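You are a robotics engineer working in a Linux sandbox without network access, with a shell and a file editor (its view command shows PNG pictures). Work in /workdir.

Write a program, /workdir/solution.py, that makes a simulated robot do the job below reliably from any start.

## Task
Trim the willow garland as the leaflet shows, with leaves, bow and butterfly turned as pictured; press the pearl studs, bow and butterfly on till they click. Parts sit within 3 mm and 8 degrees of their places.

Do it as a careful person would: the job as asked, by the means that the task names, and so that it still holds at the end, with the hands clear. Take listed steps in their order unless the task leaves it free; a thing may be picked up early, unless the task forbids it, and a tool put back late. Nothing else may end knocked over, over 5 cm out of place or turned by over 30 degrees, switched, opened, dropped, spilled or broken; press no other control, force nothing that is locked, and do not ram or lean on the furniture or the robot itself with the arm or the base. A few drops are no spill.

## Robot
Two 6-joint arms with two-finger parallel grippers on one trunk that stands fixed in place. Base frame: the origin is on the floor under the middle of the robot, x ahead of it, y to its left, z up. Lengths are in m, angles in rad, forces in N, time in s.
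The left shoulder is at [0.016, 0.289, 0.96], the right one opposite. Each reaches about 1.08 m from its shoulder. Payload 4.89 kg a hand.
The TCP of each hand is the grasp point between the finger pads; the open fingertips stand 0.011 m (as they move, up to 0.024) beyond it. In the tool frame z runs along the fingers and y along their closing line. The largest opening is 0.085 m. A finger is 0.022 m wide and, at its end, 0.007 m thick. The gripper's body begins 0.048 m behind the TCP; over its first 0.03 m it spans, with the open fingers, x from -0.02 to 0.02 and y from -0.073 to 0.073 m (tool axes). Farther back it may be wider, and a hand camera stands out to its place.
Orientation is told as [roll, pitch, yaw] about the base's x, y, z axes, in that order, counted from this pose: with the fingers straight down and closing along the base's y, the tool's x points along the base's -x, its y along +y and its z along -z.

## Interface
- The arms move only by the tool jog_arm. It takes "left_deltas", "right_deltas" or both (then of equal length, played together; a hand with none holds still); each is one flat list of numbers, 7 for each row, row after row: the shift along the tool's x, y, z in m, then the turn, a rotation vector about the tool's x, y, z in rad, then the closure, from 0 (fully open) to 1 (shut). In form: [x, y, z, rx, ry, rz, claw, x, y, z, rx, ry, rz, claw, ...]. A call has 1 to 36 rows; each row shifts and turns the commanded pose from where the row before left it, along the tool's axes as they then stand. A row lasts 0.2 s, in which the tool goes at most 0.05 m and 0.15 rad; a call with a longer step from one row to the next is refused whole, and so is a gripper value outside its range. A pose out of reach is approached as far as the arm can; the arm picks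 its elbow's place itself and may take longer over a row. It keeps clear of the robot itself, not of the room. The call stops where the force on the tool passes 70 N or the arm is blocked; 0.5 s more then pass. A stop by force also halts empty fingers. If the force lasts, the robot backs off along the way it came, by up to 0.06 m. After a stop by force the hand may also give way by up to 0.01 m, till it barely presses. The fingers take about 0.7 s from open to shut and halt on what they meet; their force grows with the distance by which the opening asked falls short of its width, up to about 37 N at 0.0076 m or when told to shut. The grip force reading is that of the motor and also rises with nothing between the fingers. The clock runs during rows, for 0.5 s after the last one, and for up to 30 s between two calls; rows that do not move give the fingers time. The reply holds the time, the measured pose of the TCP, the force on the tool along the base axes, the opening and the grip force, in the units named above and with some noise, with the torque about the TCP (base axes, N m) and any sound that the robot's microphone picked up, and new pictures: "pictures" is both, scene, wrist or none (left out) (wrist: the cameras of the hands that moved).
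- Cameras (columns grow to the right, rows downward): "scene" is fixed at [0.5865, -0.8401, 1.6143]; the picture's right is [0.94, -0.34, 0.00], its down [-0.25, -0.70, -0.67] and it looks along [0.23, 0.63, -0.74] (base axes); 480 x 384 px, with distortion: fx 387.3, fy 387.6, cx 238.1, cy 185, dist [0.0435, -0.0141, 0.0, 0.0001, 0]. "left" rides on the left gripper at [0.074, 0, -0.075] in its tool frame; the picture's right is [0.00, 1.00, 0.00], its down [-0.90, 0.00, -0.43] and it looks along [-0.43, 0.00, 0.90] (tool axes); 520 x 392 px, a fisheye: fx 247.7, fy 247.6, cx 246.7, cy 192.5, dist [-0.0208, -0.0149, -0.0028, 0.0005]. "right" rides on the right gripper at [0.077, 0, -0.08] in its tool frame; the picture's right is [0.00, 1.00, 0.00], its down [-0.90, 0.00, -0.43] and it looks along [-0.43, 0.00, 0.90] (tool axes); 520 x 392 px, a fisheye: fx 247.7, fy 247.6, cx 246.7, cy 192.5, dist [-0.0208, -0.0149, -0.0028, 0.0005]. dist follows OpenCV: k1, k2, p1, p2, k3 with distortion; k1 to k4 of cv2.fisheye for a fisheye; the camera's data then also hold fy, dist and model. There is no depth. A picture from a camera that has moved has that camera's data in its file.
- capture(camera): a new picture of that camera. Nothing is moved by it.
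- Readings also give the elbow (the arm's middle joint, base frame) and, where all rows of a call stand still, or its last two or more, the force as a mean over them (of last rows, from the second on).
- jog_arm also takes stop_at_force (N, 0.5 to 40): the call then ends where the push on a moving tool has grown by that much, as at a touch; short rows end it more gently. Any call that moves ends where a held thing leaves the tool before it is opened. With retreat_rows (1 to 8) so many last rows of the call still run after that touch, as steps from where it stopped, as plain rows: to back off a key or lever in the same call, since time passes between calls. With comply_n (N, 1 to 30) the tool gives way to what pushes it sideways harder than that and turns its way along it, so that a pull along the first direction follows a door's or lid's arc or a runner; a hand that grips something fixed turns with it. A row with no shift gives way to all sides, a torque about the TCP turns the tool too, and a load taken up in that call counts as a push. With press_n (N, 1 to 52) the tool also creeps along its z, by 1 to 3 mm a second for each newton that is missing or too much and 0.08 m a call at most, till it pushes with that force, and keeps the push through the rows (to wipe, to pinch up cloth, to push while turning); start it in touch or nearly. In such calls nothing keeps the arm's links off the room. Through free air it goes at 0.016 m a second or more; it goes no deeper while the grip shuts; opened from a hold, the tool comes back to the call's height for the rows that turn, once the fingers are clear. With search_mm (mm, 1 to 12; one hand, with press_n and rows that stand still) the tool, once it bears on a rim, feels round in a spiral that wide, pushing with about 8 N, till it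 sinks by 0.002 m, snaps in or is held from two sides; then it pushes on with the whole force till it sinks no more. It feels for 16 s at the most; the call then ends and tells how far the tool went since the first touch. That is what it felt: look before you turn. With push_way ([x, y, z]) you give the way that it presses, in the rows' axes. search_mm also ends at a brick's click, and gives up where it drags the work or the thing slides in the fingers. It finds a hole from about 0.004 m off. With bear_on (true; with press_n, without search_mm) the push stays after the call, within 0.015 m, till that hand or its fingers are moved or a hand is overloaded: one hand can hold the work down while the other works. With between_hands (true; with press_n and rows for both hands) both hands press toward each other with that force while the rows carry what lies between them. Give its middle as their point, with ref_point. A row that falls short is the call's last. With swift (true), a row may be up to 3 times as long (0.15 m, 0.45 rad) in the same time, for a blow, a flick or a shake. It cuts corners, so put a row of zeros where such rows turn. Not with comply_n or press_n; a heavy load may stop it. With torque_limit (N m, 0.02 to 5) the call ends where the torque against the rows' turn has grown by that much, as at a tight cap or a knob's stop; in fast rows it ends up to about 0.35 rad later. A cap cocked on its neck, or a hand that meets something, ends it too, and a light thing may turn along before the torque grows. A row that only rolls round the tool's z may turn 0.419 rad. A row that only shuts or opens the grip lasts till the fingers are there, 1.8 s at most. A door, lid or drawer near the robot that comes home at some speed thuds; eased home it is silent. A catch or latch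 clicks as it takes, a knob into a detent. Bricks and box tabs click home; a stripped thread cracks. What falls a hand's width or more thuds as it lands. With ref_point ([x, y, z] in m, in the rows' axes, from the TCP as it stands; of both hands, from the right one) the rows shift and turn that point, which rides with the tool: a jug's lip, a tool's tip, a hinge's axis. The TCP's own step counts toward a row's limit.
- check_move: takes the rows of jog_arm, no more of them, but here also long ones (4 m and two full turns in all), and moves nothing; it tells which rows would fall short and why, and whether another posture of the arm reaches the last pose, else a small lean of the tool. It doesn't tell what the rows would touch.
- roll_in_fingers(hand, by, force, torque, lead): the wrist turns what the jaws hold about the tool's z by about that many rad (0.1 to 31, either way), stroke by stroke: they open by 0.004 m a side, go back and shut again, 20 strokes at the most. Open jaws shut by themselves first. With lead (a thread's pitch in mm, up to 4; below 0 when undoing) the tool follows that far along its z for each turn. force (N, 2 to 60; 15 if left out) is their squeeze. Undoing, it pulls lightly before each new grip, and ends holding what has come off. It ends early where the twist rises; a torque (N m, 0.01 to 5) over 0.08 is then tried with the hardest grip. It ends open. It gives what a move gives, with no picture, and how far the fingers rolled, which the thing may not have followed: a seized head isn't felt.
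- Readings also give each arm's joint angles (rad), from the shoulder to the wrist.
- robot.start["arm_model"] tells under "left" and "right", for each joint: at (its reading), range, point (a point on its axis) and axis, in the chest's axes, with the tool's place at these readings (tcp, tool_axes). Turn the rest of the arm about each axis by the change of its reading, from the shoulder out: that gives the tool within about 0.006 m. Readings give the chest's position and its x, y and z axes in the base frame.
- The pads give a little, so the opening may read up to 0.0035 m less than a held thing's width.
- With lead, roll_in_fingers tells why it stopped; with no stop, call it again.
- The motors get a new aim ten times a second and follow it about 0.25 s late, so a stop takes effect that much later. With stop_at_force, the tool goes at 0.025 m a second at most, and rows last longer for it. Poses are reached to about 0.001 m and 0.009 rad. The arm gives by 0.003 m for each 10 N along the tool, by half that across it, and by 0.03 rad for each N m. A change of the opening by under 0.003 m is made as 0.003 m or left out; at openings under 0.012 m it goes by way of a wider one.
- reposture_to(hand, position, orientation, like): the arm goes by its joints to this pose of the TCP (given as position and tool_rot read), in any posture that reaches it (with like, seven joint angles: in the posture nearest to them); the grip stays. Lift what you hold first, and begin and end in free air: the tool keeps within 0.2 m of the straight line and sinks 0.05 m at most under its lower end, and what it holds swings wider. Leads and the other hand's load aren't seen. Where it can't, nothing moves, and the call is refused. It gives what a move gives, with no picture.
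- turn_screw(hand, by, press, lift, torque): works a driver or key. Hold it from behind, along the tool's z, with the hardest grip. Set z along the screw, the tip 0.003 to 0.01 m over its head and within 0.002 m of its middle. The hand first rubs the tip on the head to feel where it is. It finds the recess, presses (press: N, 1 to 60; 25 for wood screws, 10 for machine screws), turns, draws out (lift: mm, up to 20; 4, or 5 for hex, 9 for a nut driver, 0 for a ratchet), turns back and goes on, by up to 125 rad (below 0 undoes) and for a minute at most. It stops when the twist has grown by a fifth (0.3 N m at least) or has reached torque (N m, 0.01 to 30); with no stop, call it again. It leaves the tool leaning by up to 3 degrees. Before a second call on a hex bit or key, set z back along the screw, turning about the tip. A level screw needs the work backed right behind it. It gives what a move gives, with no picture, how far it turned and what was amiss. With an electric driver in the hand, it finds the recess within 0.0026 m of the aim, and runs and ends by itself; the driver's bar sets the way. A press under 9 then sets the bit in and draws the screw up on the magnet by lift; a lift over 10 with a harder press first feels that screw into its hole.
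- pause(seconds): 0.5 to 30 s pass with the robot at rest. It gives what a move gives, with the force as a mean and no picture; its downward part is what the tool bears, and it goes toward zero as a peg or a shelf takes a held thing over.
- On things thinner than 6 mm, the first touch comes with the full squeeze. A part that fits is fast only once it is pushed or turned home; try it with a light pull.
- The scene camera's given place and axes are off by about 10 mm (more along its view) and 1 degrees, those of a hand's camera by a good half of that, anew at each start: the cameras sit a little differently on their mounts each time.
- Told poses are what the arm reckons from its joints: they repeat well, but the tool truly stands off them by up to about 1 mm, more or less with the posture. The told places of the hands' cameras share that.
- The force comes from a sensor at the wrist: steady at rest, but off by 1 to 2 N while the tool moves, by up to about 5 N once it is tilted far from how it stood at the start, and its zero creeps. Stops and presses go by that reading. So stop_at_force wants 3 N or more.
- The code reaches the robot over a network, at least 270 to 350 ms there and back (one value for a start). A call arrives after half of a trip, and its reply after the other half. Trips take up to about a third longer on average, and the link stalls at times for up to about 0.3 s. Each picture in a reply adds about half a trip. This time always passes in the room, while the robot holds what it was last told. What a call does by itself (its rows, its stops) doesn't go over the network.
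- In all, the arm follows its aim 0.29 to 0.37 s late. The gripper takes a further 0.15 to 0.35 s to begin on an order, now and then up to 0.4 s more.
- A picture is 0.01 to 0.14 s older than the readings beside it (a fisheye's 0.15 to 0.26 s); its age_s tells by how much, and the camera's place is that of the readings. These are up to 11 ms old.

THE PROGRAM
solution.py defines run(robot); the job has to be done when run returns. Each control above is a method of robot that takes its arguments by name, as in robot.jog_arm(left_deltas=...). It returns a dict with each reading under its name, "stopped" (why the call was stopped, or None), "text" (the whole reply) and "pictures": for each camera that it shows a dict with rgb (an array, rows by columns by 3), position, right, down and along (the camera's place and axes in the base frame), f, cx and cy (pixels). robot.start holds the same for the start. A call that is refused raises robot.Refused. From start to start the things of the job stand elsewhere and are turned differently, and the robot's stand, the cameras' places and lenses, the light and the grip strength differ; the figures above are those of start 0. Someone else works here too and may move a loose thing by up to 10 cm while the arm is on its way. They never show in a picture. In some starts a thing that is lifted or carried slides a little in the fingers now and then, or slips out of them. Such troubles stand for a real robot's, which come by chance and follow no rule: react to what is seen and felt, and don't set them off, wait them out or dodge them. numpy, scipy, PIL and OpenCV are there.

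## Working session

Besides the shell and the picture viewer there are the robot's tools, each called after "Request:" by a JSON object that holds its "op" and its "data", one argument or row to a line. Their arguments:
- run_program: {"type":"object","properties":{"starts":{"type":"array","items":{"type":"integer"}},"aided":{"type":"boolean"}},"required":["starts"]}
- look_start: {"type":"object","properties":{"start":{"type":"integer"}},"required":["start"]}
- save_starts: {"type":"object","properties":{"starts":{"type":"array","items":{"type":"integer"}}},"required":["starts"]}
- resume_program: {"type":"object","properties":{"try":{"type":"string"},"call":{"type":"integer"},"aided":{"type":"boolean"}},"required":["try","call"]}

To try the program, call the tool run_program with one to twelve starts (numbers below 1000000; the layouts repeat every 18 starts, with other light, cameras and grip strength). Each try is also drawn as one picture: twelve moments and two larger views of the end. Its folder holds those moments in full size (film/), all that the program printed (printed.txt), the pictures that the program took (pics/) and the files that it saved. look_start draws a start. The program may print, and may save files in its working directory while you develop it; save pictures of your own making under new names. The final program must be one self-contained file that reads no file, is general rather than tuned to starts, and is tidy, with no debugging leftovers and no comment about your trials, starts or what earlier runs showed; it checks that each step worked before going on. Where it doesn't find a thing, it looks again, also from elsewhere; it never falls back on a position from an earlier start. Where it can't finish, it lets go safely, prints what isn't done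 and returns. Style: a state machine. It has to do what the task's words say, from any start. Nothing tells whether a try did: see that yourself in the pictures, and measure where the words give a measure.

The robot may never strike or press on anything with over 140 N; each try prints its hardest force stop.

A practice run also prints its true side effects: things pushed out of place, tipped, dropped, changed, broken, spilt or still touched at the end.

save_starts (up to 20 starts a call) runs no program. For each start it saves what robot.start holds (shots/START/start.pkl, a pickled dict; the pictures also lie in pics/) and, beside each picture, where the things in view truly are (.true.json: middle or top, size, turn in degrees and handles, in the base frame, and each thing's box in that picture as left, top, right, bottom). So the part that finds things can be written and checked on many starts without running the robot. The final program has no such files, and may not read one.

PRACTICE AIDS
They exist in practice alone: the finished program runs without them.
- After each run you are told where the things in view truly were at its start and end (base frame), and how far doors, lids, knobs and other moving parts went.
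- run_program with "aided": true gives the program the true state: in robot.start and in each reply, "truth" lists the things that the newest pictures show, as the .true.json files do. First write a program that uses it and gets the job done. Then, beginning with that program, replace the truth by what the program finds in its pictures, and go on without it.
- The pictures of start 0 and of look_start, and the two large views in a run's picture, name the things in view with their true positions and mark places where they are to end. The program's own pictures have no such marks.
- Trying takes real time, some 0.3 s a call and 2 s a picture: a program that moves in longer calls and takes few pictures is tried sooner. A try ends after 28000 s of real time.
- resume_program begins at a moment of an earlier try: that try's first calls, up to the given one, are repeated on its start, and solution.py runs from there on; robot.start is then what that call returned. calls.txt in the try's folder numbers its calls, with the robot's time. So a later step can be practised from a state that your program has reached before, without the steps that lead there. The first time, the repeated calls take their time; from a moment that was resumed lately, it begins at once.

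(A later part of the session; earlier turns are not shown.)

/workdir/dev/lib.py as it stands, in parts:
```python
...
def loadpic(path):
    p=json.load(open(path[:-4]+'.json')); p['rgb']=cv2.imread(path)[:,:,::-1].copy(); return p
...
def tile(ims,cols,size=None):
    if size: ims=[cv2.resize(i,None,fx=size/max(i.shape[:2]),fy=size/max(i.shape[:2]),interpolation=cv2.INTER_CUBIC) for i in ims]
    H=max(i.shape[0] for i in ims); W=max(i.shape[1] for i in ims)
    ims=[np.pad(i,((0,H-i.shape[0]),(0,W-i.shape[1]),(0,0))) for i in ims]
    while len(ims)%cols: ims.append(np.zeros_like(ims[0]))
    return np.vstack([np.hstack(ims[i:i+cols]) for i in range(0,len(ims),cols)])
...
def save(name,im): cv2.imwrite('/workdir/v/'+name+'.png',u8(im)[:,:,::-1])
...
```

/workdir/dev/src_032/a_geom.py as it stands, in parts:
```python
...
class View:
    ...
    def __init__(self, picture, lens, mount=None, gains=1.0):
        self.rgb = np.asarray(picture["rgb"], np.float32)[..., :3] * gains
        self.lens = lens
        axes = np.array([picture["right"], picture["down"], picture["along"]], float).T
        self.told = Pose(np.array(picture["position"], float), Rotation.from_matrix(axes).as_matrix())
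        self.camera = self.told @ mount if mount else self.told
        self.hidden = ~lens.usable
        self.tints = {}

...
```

```bash
cd /workdir && cat dev/lib.py | head -80; ls dev | tr '\n' ' '; ls runs/032_start3006/pics | grep png | awk 'NR%1==0' | tr '\n' ' ' | cut -c1-4000
```

```text
import sys,pickle,json,time,glob,os
sys.path.insert(0,"/workdir/dev")
for _f in sorted(glob.glob('/workdir/src/*.py')): exec(compile(open(_f).read(),_f,'exec'))
np.set_printoptions(precision=3,suppress=True,linewidth=170)
_L={}
def lens_of(p):
    k=(p['f'],p['cx'],p['cy'])
    if k not in _L: _L[k]=Lens(p)
    return _L[k]
def loadpic(path):
    p=json.load(open(path[:-4]+'.json')); p['rgb']=cv2.imread(path)[:,:,::-1].copy(); return p
def mkview(p,mount=None):
    if isinstance(p,str): p=loadpic(p)
    return View(p,lens_of(p),mount)
def tile(ims,cols,size=None):
    if size: ims=[cv2.resize(i,None,fx=size/max(i.shape[:2]),fy=size/max(i.shape[:2]),interpolation=cv2.INTER_CUBIC) for i in ims]
    H=max(i.shape[0] for i in ims); W=max(i.shape[1] for i in ims)
    ims=[np.pad(i,((0,H-i.shape[0]),(0,W-i.shape[1]),(0,0))) for i in ims]
    while len(ims)%cols: ims.append(np.zeros_like(ims[0]))
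    return np.vstack([np.hstack(ims[i:i+cols]) for i in range(0,len(ims),cols)])
def u8(im): return np.clip(im,0,255).astype(np.uint8)
def save(name,im): cv2.imwrite('/workdir/v/'+name+'.png',u8(im)[:,:,::-1])
def triple(p): return [u8(p.rgb),u8(p.drawn),u8(128+2*(p.rgb-p.drawn)*p.seen[...,None])]
def mount0(hand):
    x=pickle.load(open(f'/workdir/dev/mount0_{hand}.pkl','rb')); return Pose(x[:3],turn(x[3:6]))
def rect(v,pose,half=0.05,res=0.000125,grid=True):
    a=np.arange(-half,half,res); X,Y=np.meshgrid(a,-a)
    uv=v.project(pose.place(np.dstack([X,Y,0*X]))).astype(np.float32)
    im=u8(cv2.remap(v.rgb,uv[...,0],uv[...,1],cv2.INTER_CUBIC))
    if grid:
        for g in np.arange(-4,5)*0.01:
            k=int(round((g+half)/res))
            if 0<=k<len(a): im[k,::4]=255*(g==0); im[::4,k]=255*(g==0)
    return im
def loadrun(d,cal=None):
    out=[]; L=pickle.load(open(d+'/log.pkl','rb')); n=int(d.split('start')[1])
    class R: start=pickle.load(open(f'/workdir/shots/{n}/start.pkl','rb'))
    A={h:Arm(R,h) for h in ('left','right')}
    G={h:white_balance([e for e in L if e['hand']==h and e['tag']=='ring'][0]['pic']['rgb']) for h in A}
    for e in L:
        h=e['hand']; v=View(e['pic'],A[h].lens,Pose(*cal[n,h][:2]) if cal else None,G[h]); v.tool=v.told@A[h].bracket.inverse()
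        v.hide([v.tool.place(b) for b in hand_blocks(0.085)],2 if cal else 0); v.tag=e['tag']; v.hand=h; out.append(v)
    return out
def truth(n): return json.load(open(f'/workdir/shots/{n%18}/pics/000_scene.true.json'))['things']
def PP(x): return None if x is None else Pose(*x)
def shots(d):
    S=pickle.load(open(f'/workdir/runs/{d}/shots.pkl','rb'))
    for s in S:
        for k in ('tool','mount','ring','held'): s[k]=PP(s[k])
    return S
def sview(s,hide=True):
    v=View(s['pic'],lens_of(s['pic']),s['mount'],s['gains'])
    if hide: v.hide([s['tool'].place(b) for b in hand_blocks(s['opening'])],2)
    return v
def sgarland(s):
    g=Garland(); g.pose=s['ring']; g.stacks=[tuple(KINDS[k] for k in st) for st in s['stacks']]; return g
build.sh cal_1.pkl cal_7.pkl e1.py e2.py e3.py e4.py e5.py e6.py e7.py e8.py ed.py fin.py fin2.py final_027.py geo.py geo2.py geo3.py hook.py kin.py lib.py mont.py mount0_left.pkl mount0_right.pkl mv.py par.sh parts_1.pkl parts_12.pkl parts_13.pkl parts_15.pkl parts_2.pkl parts_3.pkl parts_4.pkl parts_5.pkl parts_6.pkl parts_7.pkl parts_8.pkl parts_9.pkl parts_t40.pkl pearls.pkl sc.py scen1.py scen10.py scen2.py scen3.py scen4.py scen5.py scen6.py scen7.py scen8.py scen9.py sh.py showlog.py sight_1.pkl sight_7.pkl src_010 src_011 src_015 src_017 src_022 src_026 src_027 src_032 st.py t1.py t10.py t11.py t12.py t13.py t14.py t15.py t16.py t17.py t18.py t19.py t2.py t20.py t21.py t22.py t23.py t24.py t25.py t26.py t27.py t28.py t29.py t3.py t30.py t31.py t32.py t33.py t34.py t4.py t40.py t41.py t42.py t43.py t44.py t45.py t46.pkl t46.py t47.py t48.py t49.py t5.py t50.py t51.py t52.py t53.py t54.py t55.py t56.py t57.py t58.py t59.py t6.py t7.py t8.py t9.py tr.py tt.py unused.py x.py 000_left.png 000_right.png 000_scene.png 002_right.png 004_right.png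 005_right.png 007_right.png 008_right.png 010_right.png 012_right.png 013_right.png 015_right.png 016_right.png 018_right.png 019_right.png 021_right.png 024_left.png 025_left.png 027_left.png 028_left.png 030_left.png 032_left.png 033_left.png 035_left.png 036_left.png 037_left.png 039_left.png 040_left.png 041_left.png 043_left.png 044_left.png 045_left.png 046_left.png 048_left.png 049_left.png 050_left.png 051_left.png 053_left.png 054_left.png 055_left.png 056_left.png 058_left.png 061_right.png 062_right.png 063_right.png 064_right.png 066_right.png 067_right.png 068_right.png 069_right.png 070_right.png 072_right.png 073_right.png 074_right.png 075_right.png 076_right.png 078_right.png 082_right.png 090_right.png 093_right.png 096_right.png 103_right.png 104_right.png 107_right.png 110_right.png 116_right.png 117_right.png 121_right.png 123_right.png 130_right.png 132_left.png 135_left.png 138_left.png 143_left.png 144_left.png 146_left.png 147_left.png 148_left.png 149_left.png 150_left.png 151_left.png 153_left.png 154_left.png 155_left.png 156_left.png 157_left.png 158_left.png 160_left.png 161_left.png 162_left.png 163_left.png 164_left.png 165_left.png 166_left.png 168_left.png 169_left.png 170_left.png 171_left.png 172_left.png 173_left.png 174_left.png 175_left.png 176_left.png 177_left.png 179_left.png 182_left.png 184_left.png 185_left.png 186_left.png 188_left.png 189_left.png 190_left.png 191_left.png 192_left.png 193_left.png 194_left.png 195_left.png 197_left.png 198_left.png 199_left.png 200_left.png 201_left.png 203_left.png 204_left.png 205_left.png 206_left.png 207_left.png 208_left.png 209_left.png 210_left.png 211_left.png 212_left.png 213_left.png 214_left.png 215_left.png 217_left.png 218_left.png 219_left.png 220_left.png 221_left.png 222_left.png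 224_left.png 225_left.png 226_left.png 227_left.png 228_left.png 229_left.png 230_left.png 231_left.png 233_left.png 234_left.png 235_left.png 236_left.png 237_left.png 238_left.png 239_left.png 240_left.png 241_left.png 242_left.png 243_left.png 244_left.png 246_left.png 247_left.png 248_left.png 249_left.png 250_left.png 251_left.png 252_left.png 253_left.png 254_left.png 255_left.png 257_left.png 258_left.png 259_left.png 260_left.png 261_left.png 262_left.png 265_left.png 267_left.png 269_left.png 270_left.png 271_left.png 272_left.png 273_left.png 274_left.png 275_left.png 276_left.png 277_left.png 278_left.png 279_left.png 280_left.png 281_left.png 282_left.png 283_left.png 285_left.png 286_left.png 287_left.png 288_left.png 289_left.png 290_left.png 291_left.png 292_left.png 294_left.png 295_left.png 296_left.png 297_left.png 298_left.png 299_left.png 300_left.png 301_left.png 302_left.png 303_left.png 304_left.png 306_left.png 307_left.png 308_left.png 309_left.png 310_left.png 311_left.png 312_left.png 313_left.png 314_left.png 315_left.png 316_left.png 317_left.png 318_left.png 319_left.png 
```

```bash
cd /workdir && grep -n "^def \|^class " src/e_see.py && sed -n '/^def recognised/,$p' src/e_see.py
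```

```text
8:def seat_on(ring, seat):
15:def seat_model(seat, stack):
34:def bodies_of(things):
39:def blob_middles(evidence):
45:class Garland:
189:def adjusted(views, sightings, mount, ring):
209:def calibrated(garland, views):
231:class Part:
247:class Plan:
272:def measured(views, kind, pose, axes=(0, 1, 5)):
279:def yaws_of(kind):
283:def pixel_reach(view, point, slack):
287:def recognised(view, kind, near, slack, least=None):
300:def in_hand(view, kind, tool, expected):
325:def covered(views, kind, seat, garland):
336:def parts_in(view, kinds, garland):
351:def standing(views, kinds, garland):
363:def hints(views, kind, garland, known):
385:def promise(views, kind, point):
398:def crossing(views, points, weights):
408:def lies(views, kind, middle, leans, slack):
420:def best_fit(views, kind, starts, axes):
429:def lying_at(views, kind, point, table):
448:def stray_at(views, kind, point, garland):
463:def sought(views, kind, garland, parts, count):
def recognised(view, kind, near, slack, least=None):
    """The upright part that a view shows within slack of a pose, with the yaw nearest to the pose's; or None."""
    likeness, pose = max((seek(view, kind.model, Pose.flat(near.p, near.yaw + yaw), pixel_reach(view, near.p, slack))
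                          for yaw in yaws_of(kind)), key=lambda found: found[0])
    if likeness < 0.45:
        return None
    part = measured([view], kind, pose)
    if kind.period:
        part.pose = Pose.flat(part.pose.p, near.yaw + wrap(part.pose.yaw - near.yaw, math.radians(kind.period)))
    clear = view.shows(part.pose.place(kind.model.hull * [0.6, 0.6, 1])).mean() > 0.85
    return part if clear and part.likeness > (least or kind.like_enough) else None


def in_hand(view, kind, tool, expected):
    """A held part, which may have slid along the pads or turned between them."""
    closing = tool.R[:, 1]
    along = unit(np.cross(closing, UP))
    twists = [np.r_[SHIFT * way, 0, 0, 0] for way in (along, closing, UP)] + [np.r_[0, 0, 0, TURN * closing], AXES[5]]
    if kind is PEARL:
        patch = Patch(view, kind.model, expected, margin=20)
        poses = {slide: expected.shifted(along * slide * MM) for slide in np.arange(-28, 29) / 4}
        return max((Part(kind, pose, 0.1 + patch.outline_share(pose) - 0.02 * abs(slide))
                    for slide, pose in poses.items()), key=lambda part: part.likeness)
    best = None
    for pitch, spin in ((0.0, 0.0), (0.15, 0.0), (-0.15, 0.0), (0.0, 0.2), (0.0, -0.2)):
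        start = expected.moved(np.r_[0, 0, 0, pitch * closing + spin * UP])
        pose, patches = fit([view], kind.model, seek(view, kind.model, start, 14)[1], twists,
                            slack=(50, 5, 20, 50, 50), blurs=(2.5, 1.2, 0.0))
        part = Part(kind, pose, patches[0].likeness(pose))
        if best is None or part.likeness > best.likeness:
            best = part
        as_expected = length(expected.twist_to(best.pose) * [1, 1, 0, 0.03, 0.03, 0]) < 1.2 * MM
        if best.likeness > (0.6 if as_expected else 0.9):
            break
    slid = np.abs(expected.twist_to(best.pose)[:5] / [2.2 * MM, 2.2 * MM, 2.2 * MM, 0.03, 0.03]).max() > 1
    return best if slid else measured([view], kind, Pose.flat(expected.p, best.pose.yaw))


def covered(views, kind, seat, garland):
    """A part that lies under others on its seat, with its yaw measured by what sticks out."""
    place = garland.place_for(kind, seat)
    others = bodies_of([*garland.things(garland.stacks, seat), *garland.over(kind, seat)])
    views = [view.without(others, 1) for view in views]
    patches = [Patch(view, kind.model, place) for view in views]
    start = max((Pose.flat(place.p, place.yaw + wrap(yaw, math.radians(kind.period))) for yaw in yaws_of(kind)),
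                key=lambda pose: sum(patch.likeness(pose) for patch in patches))
    return measured(views, kind, start, (5,))


def parts_in(view, kinds, garland):
    """The parts of some kinds that seem to stand on the table in a view."""
    plan, parts = Plan(view, garland.table + 6 * MM), []
    for kind, look in ((kind, look) for kind in kinds for look in kind.looks):
        for x, y, _ in plan.spots(view.tinted(look.model.tint), kind.model.radius):
            point = np.array([x, y, garland.table])
            if garland.distance(point) < -5 * MM:
                continue
            found = recognised(view, look, Pose.flat(point), 0.6 * kind.model.radius + 6 * MM)
            part = found and dataclasses.replace(found, kind=kind)
            if part and garland.distance(part.pose.p) > 0 and not any(map(part.matches, parts)):
                parts.append(part)
    return parts


def standing(views, kinds, garland):
    """The upright parts on which two views agree, best first."""
    sightings, parts = [part for view in views for part in parts_in(view, kinds, garland)], []
    for part in sorted(sightings, key=lambda part: -part.likeness):
        twins = sorted(twin.likeness for twin in sightings if part.matches(twin))
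        if len(twins) > 1 and not any(part.matches(other, 12 * MM) for other in parts):
            parts.append(Part(part.kind, part.pose, twins[-2]))
    return sorted(parts, key=lambda part: -part.likeness)


# ---------------------------------------------------------------- strays

def hints(views, kind, garland, known):
    """Where the views agree that something other than the known things (pose, model) has a kind's tint."""
    model, heights = kind.model, garland.table + np.arange(6, 76, 4) * MM
    others, rays = bodies_of((pose, thing) for pose, thing in known if thing is model), []
    for view in views:
        evidence = view.tinted(model.tint) * ~view.without(others, 1).hidden
        for spot in Plan(view, heights[0]).spots(evidence, model.radius):
            rays.append((view, np.array([view.meet(view.project(spot), height) for height in heights])))
    crossings = []
    for (one, first), (other, second) in itertools.combinations(rays, 2):
        gaps = np.linalg.norm(first - second, axis=1)
        point = (first + second)[gaps.argmin()] / 2
        propped = point[2] < garland.table + 0.025 or garland.distance(point) < 0.035
        if one is not other and propped and gaps.min() < 2 * MM + 0.15 * model.radius:
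            crossings.append(point)
    points = []
    for point in sorted(crossings, key=lambda point: -promise(views, kind, point)):
        if all(length((point - other)[:2]) > model.radius for other in points):
            points.append(point)
    return points


def promise(views, kind, point):
    """How well the tint round a point fills a disc of the part's size, and no more, over the best views."""
    rim = kind.model.radius * np.array([heading(k * math.pi / 12) for k in range(24)])
    fills = [0.0, 0.0]
    for view in views:
        points = point + np.multiply.outer([0.15, 0.35, 0.55, 0.75, 1.5], rim)
        if view.shows(points[:4]).all():
            u, v = np.moveaxis(view.project(points).astype(np.float32), -1, 0)
            tint = cv2.remap(view.tinted(kind.model.tint), u, v, cv2.INTER_LINEAR).clip(0, 1)
            fills.append(tint[:4].mean() - 0.5 * tint[4].mean())
    return sum(sorted(fills)[-3:])


def crossing(views, points, weights):
    """The point nearest to the lines from the views' cameras through some points."""
    normal, target = 1e-3 * np.eye(3), 1e-3 * np.mean(points, axis=0)
    for view, point, weight in zip(views, points, weights):
        sight = unit(point - view.camera.p)
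        across = weight * (np.eye(3) - np.outer(sight, sight))
        normal, target = normal + across, target + across @ point
    return np.linalg.solve(normal, target)


def lies(views, kind, middle, leans, slack):
    """Poses that a part may have near a point, each with its likeness over the views; best first."""
    rated = []
    for lean, yaw in itertools.product(leans, yaws_of(kind)):
        R = turn(lean) @ turn(UP * yaw)
        pose = Pose(middle - R[:, 2] * kind.model.height / 2, R)
        found = [seek(view, kind.model, pose, pixel_reach(view, middle, slack)) for view in views]
        scores = np.clip([likeness for likeness, _ in found], 0, 1)
        rated.append((scores.mean(), Pose(crossing(views, [pose.p for _, pose in found], scores ** 4), R)))
    return sorted(rated, key=lambda entry: -entry[0])


def best_fit(views, kind, starts, axes):
    """The part that fits the views best, from some start poses; its likeness is the mean over the views."""
    twists, parts = AXES[[axis for axis in axes if kind.period or axis != 5]], []
    for start in starts:
        pose, patches = fit(views, kind.model, start, twists, blurs=(2.0, 1.0, 0.0))
        parts.append(Part(kind, pose, np.mean([patch.likeness(pose) for patch in patches])))
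    return max(parts, key=lambda part: part.likeness)


def lying_at(views, kind, point, table):
    """A part of a kind near a point, flat on the table or else propped up anyhow; or None."""
    roughly = kind.looks[-1]
    level = lies(views, roughly, point, [np.zeros(3)], 0.6 * kind.model.radius + 3 * MM)
    if level[0][0] < 0.35:
        return None
    part = best_fit(views, kind, [pose.at_height(table) for _, pose in level[:2]], (0, 1, 5))
    if part.likeness < 0.93 and (kind.shows_in_shade or point[2] > table + WILLOW_RADIUS):
        leans = [lean * heading(k * math.pi / 3) for lean in (0.3, 0.65) for k in range(6)]
        leaning = lies(views, roughly, level[0][1].p + UP * kind.model.height / 2, leans, 4 * MM)
        propped = best_fit(views, kind, [pose for _, pose in level[:1] + leaning[:2]], range(6))
        raised = propped.pose.lean > 0.06 or propped.pose.p[2] > table + 2 * MM
        if raised and propped.likeness > part.likeness + 0.04:
            part, propped.views = propped, views
    if kind.upright:
        part.views = views
    return part


def stray_at(views, kind, point, garland):
    """The part of a kind, upright or fallen, that best explains what the views show at a point; or None."""
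    views = [view for view in (garland.hidden_in(view, point) for view in views) if view.shows(point, 12)]
    views = sorted(views, key=lambda view: length(view.camera.p - point))[:4]
    ways = (kind, *(fallen for fallen in FALLEN if fallen.upright is kind)) if len(views) > 1 else ()

    def merit(part):
        inner = [Patch(view, part.kind.model, part.pose).inner_likeness(part.pose) for view in views]
        return part.likeness + (0.5 * np.mean(inner) if kind.shows_in_shade else 0.0)

    best = max(filter(None, (lying_at(views, way, point, garland.table) for way in ways)), key=merit, default=None)
    among_seats = best and garland.distance(best.pose.p) < 0.01
    return best if best and best.likeness > max(kind.like_enough - 0.05, 0.6 if among_seats else 0.0) else None


def sought(views, kind, garland, parts, count):
    """Up to count parts of a kind, however they lie, that are neither on the ring nor among the known parts."""
    known = [*garland.things(garland.stacks), *((part.pose, part.kind.model) for part in parts)]
    places, found = [pose.p for pose, model in known if model is kind.model], []
    for point in hints(views, kind, garland, known)[:count + 4]:
        part = stray_at(views, kind, point, garland)
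        if part and all(length(part.pose.p - place) > 9 * MM for place in places):
            found.append(part)
            places.append(part.pose.p)
        if sum(part.likeness > kind.like_enough + 0.12 for part in found) >= count:
            break
    return found
```

```bash
cd /workdir && cat > dev/t60.py <<'E'
from lib import *
d='/workdir/runs/032_start3006/pics/'
names=['033_left','035_left','036_left','037_left','039_left','040_left','143_left','144_left','146_left','147_left','148_left','149_left','150_left','151_left','153_left','154_left','155_left','156_left','157_left','158_left']
ims=[]
for n in names:
    p=loadpic(d+n+'.png'); im=p['rgb'].copy(); cv2.putText(im,n,(5,20),0,0.7,(255,0,255),2); ims.append(im); print(n,np.round(p['position'],3),np.round(p['along'],2))
save('a',tile(ims,4,430))
E
cd dev && python t60.py
```

```text
033_left [ 0.639 -0.091  1.03 ] [ 0.42  0.1  -0.9 ]
035_left [0.593 0.105 1.03 ] [ 0.42  0.1  -0.9 ]
036_left [0.548 0.3   1.03 ] [ 0.42  0.1  -0.9 ]
037_left [0.694 0.334 1.031] [ 0.55  0.12 -0.83]
039_left [0.739 0.139 1.03 ] [ 0.54  0.12 -0.83]
040_left [ 0.767 -0.046  1.031] [ 0.54  0.12 -0.83]
143_left [0.64  0.002 0.938] [ 0.36 -0.23 -0.9 ]
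144_left [0.588 0.257 0.94 ] [ 0.43  0.01 -0.9 ]
146_left [0.602 0.18  0.99 ] [ 0.52 -0.03 -0.85]
147_left [0.536 0.264 1.001] [ 0.52 -0.03 -0.85]
148_left [0.61 0.34 0.99] [ 0.52 -0.02 -0.85]
149_left [0.666 0.258 0.98 ] [ 0.52 -0.03 -0.86]
150_left [ 0.638 -0.09   1.03 ] [ 0.42  0.1  -0.9 ]
151_left [0.593 0.106 1.03 ] [ 0.42  0.1  -0.9 ]
153_left [0.548 0.3   1.031] [ 0.42  0.1  -0.9 ]
154_left [0.694 0.335 1.03 ] [ 0.55  0.13 -0.82]
155_left [0.74  0.139 1.03 ] [ 0.55  0.13 -0.83]
156_left [ 0.767 -0.045  1.03 ] [ 0.55  0.13 -0.83]
157_left [0.599 0.295 0.938] [ 0.37 -0.22 -0.9 ]
158_left [0.603 0.178 0.99 ] [ 0.51 -0.02 -0.86]
```

View /workdir/v/a.png

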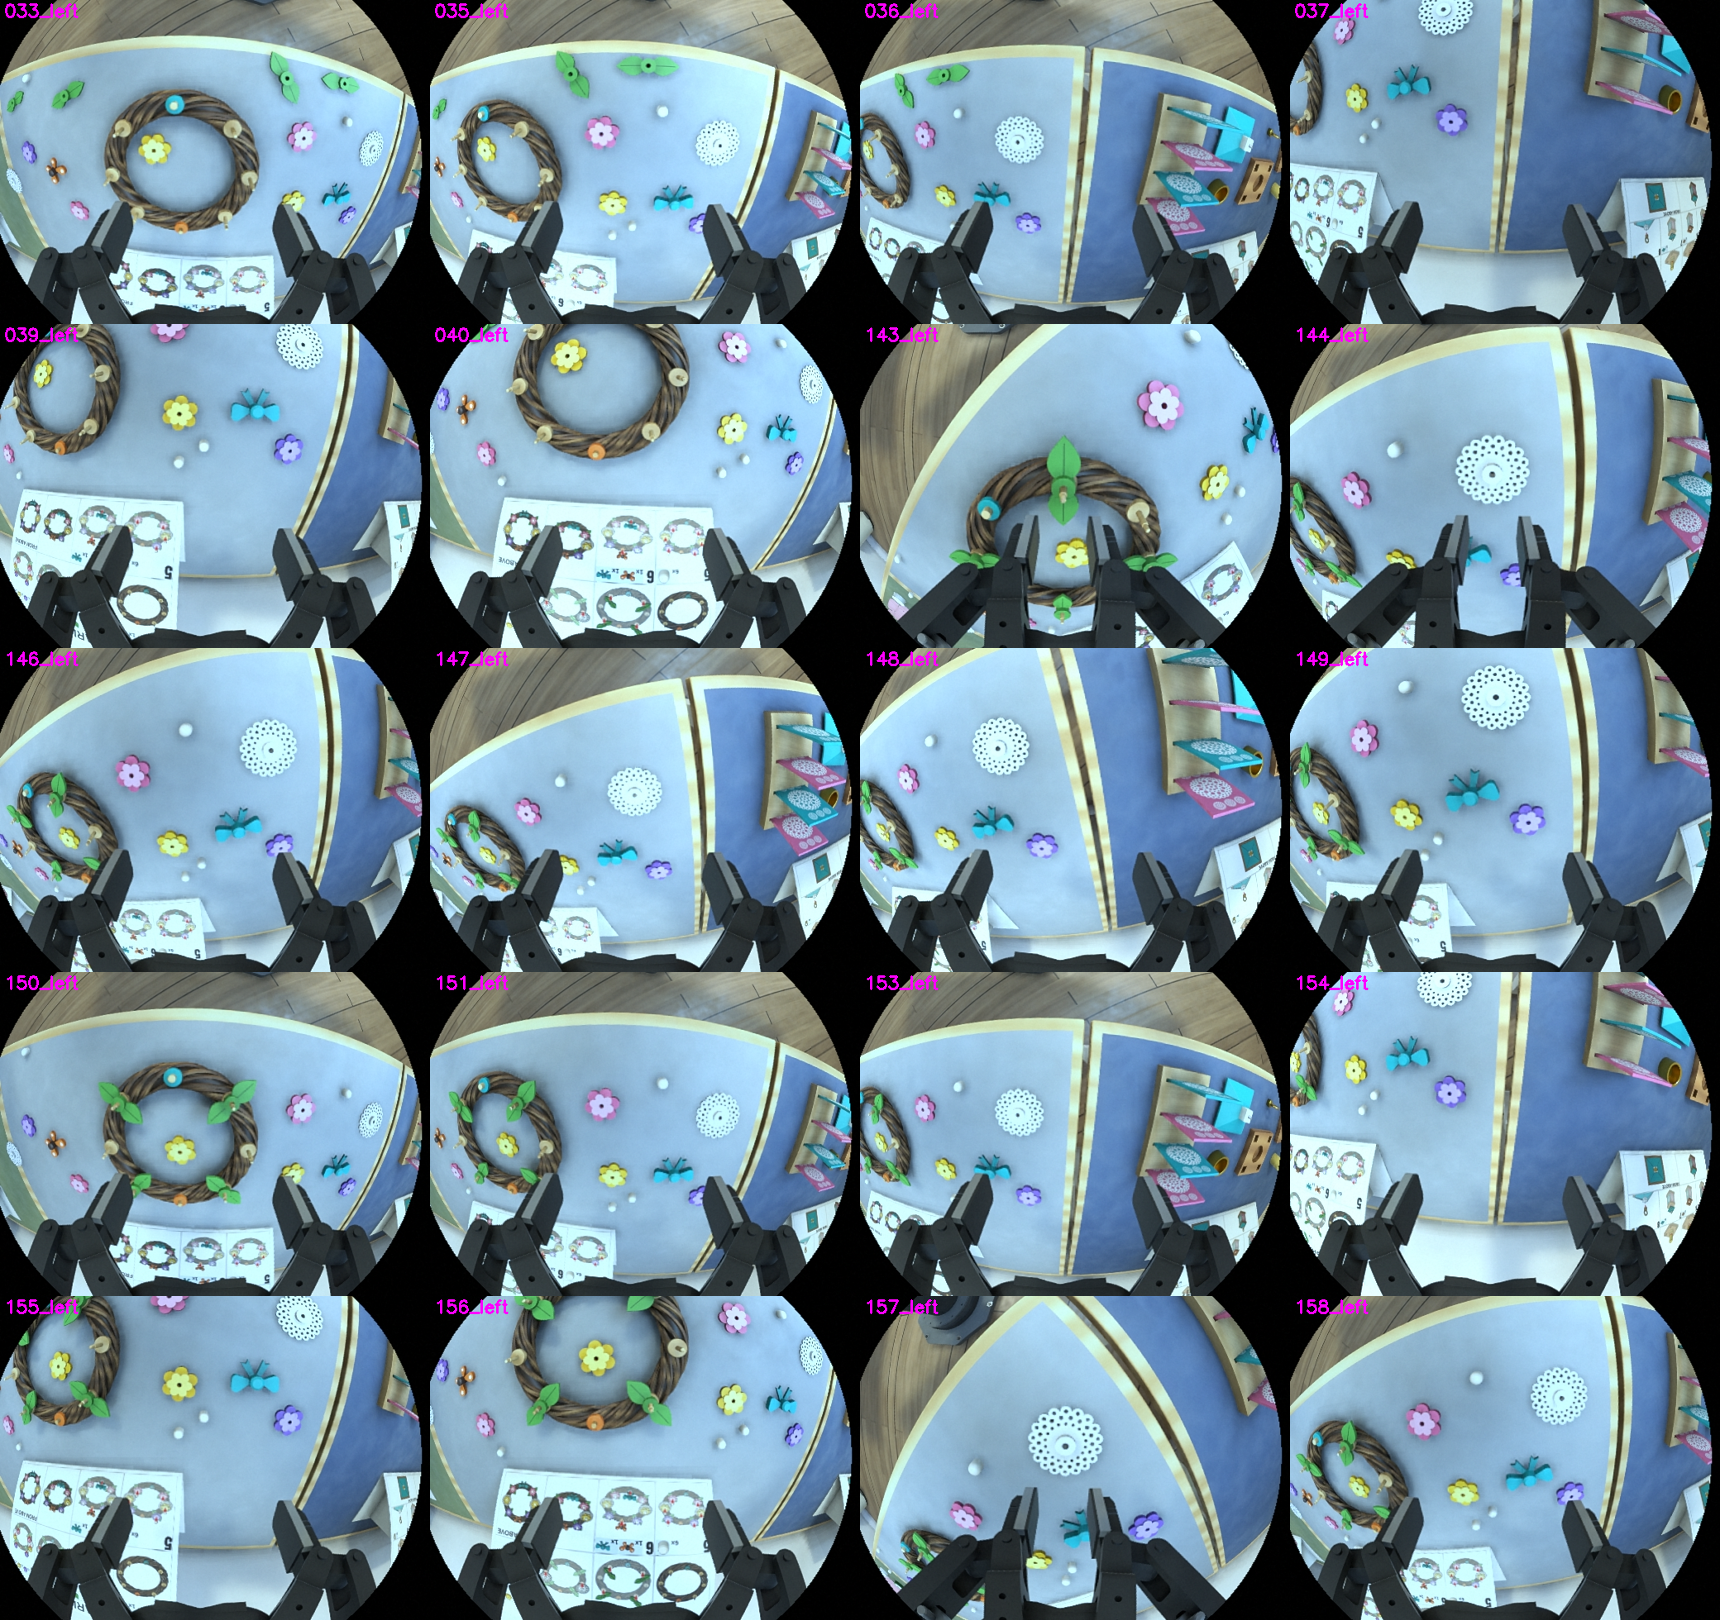

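```bash
cd /workdir && sed -n '/^def white_balance/,$p' src/a_geom.py | head -120; cat src/b_fit.py
```

```text
def white_balance(rgb):
    """The gains that take out the colour cast which a picture's greys show."""
    pixels = np.asarray(rgb, np.float32)[::4, ::4, :3].reshape(-1, 3)
    low, high = pixels.min(axis=1), pixels.max(axis=1)
    greys = pixels[(high - low < 0.22 * high) & (low > 50) & (high < 245)]
    cast = np.median(greys / greys[:, 1:2], axis=0) if len(greys) > 200 else np.ones(3)
    return (np.array([0.99, 1.0, 1.03]) / cast).astype(np.float32)


class View:
    """A picture with its camera's place; mount corrects the place that the robot tells."""

    def __init__(self, picture, lens, mount=None, gains=1.0):
        self.rgb = np.asarray(picture["rgb"], np.float32)[..., :3] * gains
        self.lens = lens
        axes = np.array([picture["right"], picture["down"], picture["along"]], float).T
        self.told = Pose(np.array(picture["position"], float), Rotation.from_matrix(axes).as_matrix())
        self.camera = self.told @ mount if mount else self.told
        self.hidden = ~lens.usable
        self.tints = {}

    def project(self, points):
        return self.lens.project(self.camera.local(points))

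    def meet(self, pixels, height):
        """Where the pixels' rays meet a level plane."""
        rays = self.lens.ray(np.asarray(pixels, float)) @ self.camera.R.T
        return self.camera.p + rays * (height - self.camera.p[2]) / np.minimum(rays[..., 2:], -1e-3)

    def shows(self, points, border=0):
        """Which points are in the picture with nothing known in front of them."""
        local = self.camera.local(points)
        u, v = np.moveaxis(np.round(self.lens.project(local)).astype(int), -1, 0)
        return self.lens.shows(local, border) & ~self.hidden[v % self.lens.height, u % self.lens.width]

    def hide(self, bodies, margin):
        """Marks the pixels that some convex bodies cover, each given by its corners."""
        mask = np.zeros(self.hidden.shape, np.uint8)
        for corners in bodies:
            cv2.fillConvexPoly(mask, cv2.convexHull(np.round(self.project(corners)).astype(np.int32)), 1)
        self.hidden = self.hidden | (cv2.dilate(mask, np.ones((2 * margin + 1,) * 2, np.uint8)) > 0)

    def without(self, bodies, margin):
        """A copy with some bodies hidden."""
        view = copy.copy(self)
        view.hide(bodies, margin)
        return view

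    def tinted(self, tint):
        if tint not in self.tints:
            self.tints[tint] = tint(self.rgb)
        return self.tints[tint]


def hue_tint(hue, spread, least):
    """A function that tells from 0 to 1 how far each pixel has a hue (degrees) and a least saturation."""
    def tint(rgb):
        h, s, v = cv2.split(cv2.cvtColor(rgb, cv2.COLOR_RGB2HSV))
        return (np.clip(3 - 3 * np.abs(wrap(h - hue, 360)) / spread, 0, 1)
                * np.clip((s - least) / 0.1, 0, 1) * np.clip((v - 20) / 20, 0, 1))
    return tint


def vivid_orange(rgb):
    """Full on orange paint, also where glare yellows it, and weak on the dull brown of willow."""
    glare = np.clip((rgb[..., 0] / rgb[..., 0].max() - 0.9) / 0.05, 0, 1)
    hues = np.maximum(hue_tint(20, 16, 0.42)(rgb), glare * hue_tint(33, 15, 0.4)(rgb))
    return hues * np.clip((rgb[..., 0] - rgb[..., 2]) / 120, 0, 1)


def paleness(rgb):
    """From 0 where a pixel is coloured or dark to 1 where it is white or light grey."""
    _, s, v = cv2.split(cv2.cvtColor(rgb, cv2.COLOR_RGB2HSV))
    return np.clip((0.24 - s) / 0.1, 0, 1) * np.clip((v - 70) / 40, 0, 1)


def lightness(rgb):
    return 120 * np.log(rgb.min(axis=2) / 40 + 1)


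def white_knobs(rgb):
    """How far each pixel is pale and lighter than the ground; long light strips count as ground."""
    level, slant = cv2.GaussianBlur(lightness(rgb), (0, 0), 0.8), np.eye(37, dtype=np.uint8)
    lines = (np.ones((1, 51), np.uint8), np.ones((51, 1), np.uint8), slant, slant[::-1].copy())
    ground = np.max([cv2.morphologyEx(level, cv2.MORPH_OPEN, line) for line in lines], axis=0)
    return np.tanh((level - ground) / 10) * paleness(rgb)


def eyelets(rgb):
    """How far each pixel is a small dark spot in something pale."""
    kernel = cv2.getStructuringElement(cv2.MORPH_ELLIPSE, (11, 11))
    depth = cv2.morphologyEx(lightness(rgb), cv2.MORPH_BLACKHAT, kernel)
    return 3 * np.tanh(depth / 35) * cv2.morphologyEx(paleness(rgb), cv2.MORPH_CLOSE, kernel)


def whiteness(rgb):
    return 1.5 * (rgb.min(axis=2) / 255) ** 3


def true_colour(rgb):
    return rgb


# ---------------------------------------------------------------- shape models

class Outline:
    """A flat figure, as a table of signed distances in mm; figures are functions of x and y."""
    HALF, STEP = 60.0, 0.25

    def __init__(self, *figures):
        axis = np.arange(-self.HALF, self.HALF + self.STEP, self.STEP, dtype=np.float32)
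        x, y = np.meshgrid(axis, axis)
        self.table = np.min([figure(x, y) for figure in figures], axis=0).astype(np.float32)
        self.radius = float(np.hypot(x, y)[self.table < self.STEP].max())

    def __call__(self, x, y):
        return cv2.remap(self.table, (x + self.HALF) / self.STEP, (y + self.HALF) / self.STEP,
                         cv2.INTER_LINEAR, borderMode=cv2.BORDER_REPLICATE)


def disc(radius, out=0.0, degrees=0.0):
    cx, cy, _ = out * heading(math.radians(degrees))
    return lambda x, y: np.hypot(x - cx, y - cy) - radius


def rosette(count, radius, out, degrees=0.0):
    return [disc(radius, out, degrees + 360 * k / count) for k in range(count)]


def polygon(corners, degrees=0.0):
    corners = np.array(corners, float) @ turn(UP * math.radians(degrees))[:2, :2].T

    def distance(x, y):
        nearest, inside = np.full(x.shape, np.inf), np.zeros(x.shape, bool)
        for (ax, ay), (bx, by) in zip(corners, np.roll(corners, 1, axis=0)):
            ex, ey, px, py = bx - ax, by - ay, x - ax, y - ay
            along = np.clip((px * ex + py * ey) / (ex * ex + ey * ey), 0, 1)
            nearest = np.minimum(nearest, np.hypot(px - along * ex, py - along * ey))
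            inside ^= ((ay > y) != (by > y)) & ((px * ey - py * ex) * ey < 0)
        return np.where(inside, -nearest, nearest)
    return distance


def wings(*circles):
    """The hull of some circles (x, y, radius) and its mirror image in the x axis."""
    rim = np.array([np.array([x, y]) + radius * heading(k * math.pi / 16)[:2]
                    for x, y, radius in circles for k in range(32)], np.float32)
    hull = cv2.convexHull(rim)[:, 0]
    return [polygon(hull), polygon(hull * [1, -1])]


def mirrored(half):
    """The corners of a figure that is symmetric about the x axis, from those on one side."""
    return list(half) + [(x, -y) for x, y in reversed(half) if y]


@dataclass
class Layer:
    """An upright prism from low to high (mm), with named faces; a number as outline is a circle's radius."""
    outline: object
    low: float
    high: float
    top: str
    side: str = None

    @property
    def radius(self):
        return self.outline.radius if isinstance(self.outline, Outline) else self.outline

    def corners(self):
        """The corners (m) of a convex body that encloses it closely."""
        rim = self.radius * np.array([heading(k * math.pi / 8)[:2] for k in range(16)])
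        if isinstance(self.outline, Outline):
            inside = np.argwhere(self.outline.table < Outline.STEP)[:, ::-1] * Outline.STEP - Outline.HALF
            rim = inside[np.argmax(inside @ rim.T, axis=0)]
        return MM * np.array([[x, y, z] for z in (self.low, self.high) for x, y in rim])

    def gap(self, x, y):
        return self.outline(x, y) if isinstance(self.outline, Outline) else np.hypot(x, y) - self.outline

    def distances(self, eye, run_x, run_y):
        """How far each ray passes outside the whole prism, and outside its top face."""
        def at(z):
            return eye[0] + run_x * (z - eye[2]), eye[1] + run_y * (z - eye[2])

        if isinstance(self.outline, Outline):
            count = 1 + math.ceil((self.high - self.low) / 1.3)
            cuts = [self.outline(*at(z)) for z in np.linspace(self.high, self.low, count).tolist()]
            return np.min(cuts, axis=0), cuts[0]
        closest = eye[2] - (eye[0] * run_x + eye[1] * run_y) / (run_x ** 2 + run_y ** 2 + 1e-9)
        return (np.hypot(*at(np.clip(closest, self.low, self.high))) - self.outline,
                np.hypot(*at(self.high)) - self.outline)


class Model:
    """A thing as a stack of layers, lowest first.

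    colours gives each face's colour, the ground's first. The thing is sought in pictures by a tint,
    in which its faces have the given shades; a face with no shade is left out of the comparison.
    """

    def __init__(self, *layers, tint=true_colour, shades=None, **colours):
        self.layers, self.tint, self.colours, self.given_shades = layers, tint, colours, shades
        self.faces = list(colours)
        shades = colours if shades is None else {"ground": 0, **shades}
        self.shades = np.array([shades.get(face, 0) for face in self.faces], np.float32)
        self.telling = np.array([face in shades for face in self.faces], np.float32)
        self.height = max(layer.high for layer in layers) * MM
        self.radius = max(layer.radius for layer in layers) * MM
        self.hull = MM * np.array([layer.radius * heading(k * math.pi / 8) + z * UP
                                   for layer in layers for z in (layer.low, layer.high) for k in range(16)])

    def upside_down(self):
        """The thing turned on its face; layers with no thickness count as holes right through it."""
        top = self.height / MM
        solids = [dataclasses.replace(layer, low=top - layer.high, high=top - layer.low)
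                  for layer in reversed(self.layers) if layer.high > layer.low]
        holes = [dataclasses.replace(layer, low=top, high=top) for layer in self.layers if layer.high == layer.low]
        return Model(*solids, *holes, tint=self.tint, shades=self.given_shades, **self.colours)

    def footprint(self):
        """Points spread over its underside."""
        x, y = np.mgrid[-45:46:3, -45:46:3].astype(np.float32)
        inside = np.min([layer.gap(x, y) for layer in self.layers], axis=0) < 0
        return MM * np.dstack([x, y, 0 * x])[inside]

    def cover(self, camera, rays, focal):
        """For each face, the share of each pixel that it covers; camera is in the thing's frame."""
        rays = rays @ camera.R.T.astype(np.float32)
        steep = np.copysign(np.maximum(np.abs(rays[..., 2]), 0.02), rays[..., 2])
        run_x, run_y = rays[..., 0] / steep, rays[..., 1] / steep
        eye = (camera.p / MM).tolist()
        pixel = 1.25 * length(eye) / focal
        shares = np.zeros((len(self.faces),) + rays.shape[:2], np.float32)
        shares[0] = 1.0
        for layer in self.layers:
            whole, top = (np.clip(0.5 - d / pixel, 0, 1) for d in layer.distances(eye, run_x, run_y))
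            shares *= 1 - whole
            shares[self.faces.index(layer.top)] += top
            shares[self.faces.index(layer.side or layer.top)] += whole - top
        return shares


# ---------------------------------------------------------------- fitting a model to pictures

def blurred(image, sigma):
    return cv2.GaussianBlur(image, (0, 0), sigma, borderType=cv2.BORDER_REPLICATE)


def correlation(first, second):
    first, second = ((values - values.mean(axis=0)).ravel() for values in (first, second))
    return float(first @ second / (length(first) * length(second) + 1e-6))


class Patch:
    """The pixels round a thing in one view, compared with a drawing of its model."""

    def __init__(self, view, model, pose, blur=0.0, margin=7):
        self.view, self.model = view, model
        corners = view.project(pose.place(model.hull))
        size = np.array([view.lens.width, view.lens.height])
        margin += 3 * blur
        u0, v0 = np.clip(corners.min(axis=0) - margin, 0, size - 8).astype(int)
        u1, v1 = np.clip(corners.max(axis=0) + margin, [u0 + 8, v0 + 8], size).astype(int)
        self.window = (slice(v0, v1), slice(u0, u1))
        self.rays = view.lens.rays[self.window]
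        self.seen = (~view.hidden[self.window]).astype(np.float32)
        self.rgb = blurred(view.rgb[self.window], blur) if blur else view.rgb[self.window]
        self.softness = math.hypot(0.65, blur)
        self.reach = 3.0 + 2.0 * blur
        self.trust = self.seen

    def draw(self, pose):
        shares = self.model.cover(pose.inverse() @ self.view.camera, self.rays, float(self.view.lens.focal[0]))
        return np.array([blurred(share, self.softness) for share in shares])

    def paint(self, shares):
        """Each face's colour at each pixel, taken from where the face shows nearby."""
        colours = []
        for share in shares:
            weight = share ** 6 * self.trust
            sums = np.dstack([self.rgb * weight[..., None], weight])
            sums = (blurred(sums, self.reach) + 0.01 * cv2.blur(sums, (31, 31))
                    + 0.002 * sums.mean(axis=(0, 1)))
            colours.append(sums[..., :3] / (sums[..., 3:] + 1e-12))
        colours = np.array(colours)
        for _ in range(2):
            miss = self.rgb - np.einsum("kvu,kvuc->vuc", shares, colours)
            for share, colour in zip(shares, colours):
                weight = share * self.trust
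                sums = blurred(np.dstack([miss * weight[..., None], weight]), 1.5 * self.reach)
                colour += sums[..., :3] / (sums[..., 3:] + 0.01)
        return colours

    def equations(self, pose, twists):
        """The normal equations for a step along the twists."""
        shares = self.draw(pose)
        colours = self.paint(shares)
        miss = self.rgb - np.einsum("kvu,kvuc->vuc", shares, colours)
        slopes = np.array([np.einsum("kvu,kvuc->vuc", self.draw(pose.moved(twist)) - shares, colours)
                           for twist in twists]).reshape(len(twists), -1)
        edges = (shares.max(axis=0) < 0.95) * self.seen
        size = np.square(miss).sum(axis=2)
        noise = max(float(np.median(size[edges > 0])) if edges.any() else 0.0, 12.0)
        self.trust = self.seen / (1 + size / (8 * noise))
        weighted = slopes * np.repeat(self.trust.ravel(), 3) / noise
        return weighted @ slopes.T, weighted @ miss.ravel()

    def sketch(self, pose):
        """The model's shades, and the pixels on it and just round it by which it is told."""
        shares = self.draw(pose)
        near = cv2.dilate(1 - shares[0], cv2.getStructuringElement(cv2.MORPH_ELLIPSE, (13, 13))) > 0.5
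        telling = np.tensordot(shares, self.model.telling, (0, 0)) > 0.8
        return np.tensordot(shares, self.model.shades, (0, 0)), near & telling

    def likeness(self, pose):
        """The correlation of the picture's tint with the model's shades."""
        drawn, near = self.sketch(pose)
        near &= self.seen > 0
        if near.sum() < 30:
            return 0.0
        return correlation(drawn[near], self.view.tinted(self.model.tint)[self.window][near])

    def inner_likeness(self, pose):
        """The correlation of the picture's lightness with the model's, within its outline."""
        shares = self.draw(pose)
        inside = (shares[0] < 0.02) & (self.seen > 0)
        if inside.sum() < 30:
            return 0.0
        drawn = np.tensordot(shares, np.array(list(self.model.colours.values()), np.float32), (0, 0))
        return correlation(drawn[inside].sum(axis=1), self.rgb[inside].sum(axis=1))

    def outline_share(self, pose):
        """The share of the model's outline along which the picture has an edge."""
        normal = np.array(np.gradient(self.draw(pose)[0])) * self.seen
        size = np.hypot(*normal)
        slope = np.array(np.gradient(np.log(self.rgb + 25), axis=(0, 1)))
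        across = np.linalg.norm(np.einsum("dvu,dvuc->vuc", normal, slope), axis=2)
        return float((size * np.tanh(across / (0.15 * size + 1e-6))).sum() / (size.sum() + 1e-6))


SHIFT, TURN = 0.1 * MM, 0.004
AXES = np.diag([SHIFT] * 3 + [TURN] * 3)


def fit(views, model, pose, twists, slack=None, blurs=(2.0, 0.0)):
    """Moves pose along the twists till the model matches the views.

    slack tells for each twist, in multiples of it, how far the start pose may be off.
    Returns the pose and the last patches.
    """
    twists = np.array(twists)
    stiffness = np.diag(1 / np.square(np.full(len(twists), 100.0) if slack is None else np.array(slack, float)))
    gone = np.zeros(len(twists))
    for blur in blurs:
        patches = [Patch(view, model, pose.moved(gone @ twists), blur) for view in views]
        for _ in range(10):
            terms = [patch.equations(pose.moved(gone @ twists), twists) for patch in patches]
            normal = 0.05 * sum(term[0] for term in terms) + stiffness
            step = np.linalg.solve(normal, 0.05 * sum(term[1] for term in terms) - stiffness @ gone)
            step *= min(1.3, (8 + 8 * blur) / max(np.abs(step).max(), 1e-9))
            gone += step
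            if np.abs(step).max() < 0.15 + 0.4 * blur:
                break
    return pose.moved(gone @ twists), patches


def across_sight(view, point):
    """Two twists that shift a point across the camera's line of sight."""
    sight = unit(point - view.camera.p)
    first = unit(np.cross(sight, view.camera.R[:, 1]))
    return [np.r_[SHIFT * way, 0, 0, 0] for way in (first, np.cross(sight, first))]


def seek(view, model, pose, reach):
    """Slides a drawing of the thing up to reach pixels about; returns the best likeness and pose."""
    patch = Patch(view, model, pose)
    drawn, near = patch.sketch(pose)
    if near.sum() < 30:
        return 0.0, pose
    rows, columns = patch.window
    padded = cv2.copyMakeBorder(view.tinted(model.tint), *[reach] * 4, cv2.BORDER_REPLICATE)
    field = padded[rows.start:rows.stop + 2 * reach, columns.start:columns.stop + 2 * reach]
    field, drawn, mask = np.atleast_3d(field), np.atleast_3d(drawn), np.atleast_3d(near).astype(np.float32)
    drawn = (drawn - drawn[near].mean(axis=0)) * mask
    product, spread = 0.0, 0.001 * mask.sum()
    for channel in range(drawn.shape[2]):
        seen = field[..., channel] - field[..., channel].mean()
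        product += cv2.matchTemplate(seen, drawn[..., channel], cv2.TM_CCORR)
        spread += (cv2.matchTemplate(seen * seen, mask, cv2.TM_CCORR)
                   - cv2.matchTemplate(seen, mask, cv2.TM_CCORR) ** 2 / mask.sum())
    _, likeness, _, best = cv2.minMaxLoc(product / (np.sqrt(np.abs(spread)) * length(drawn) + 1e-6))
    return likeness, Pose(view.meet(view.project(pose.p) + best - reach, pose.p[2]), pose.R)
```

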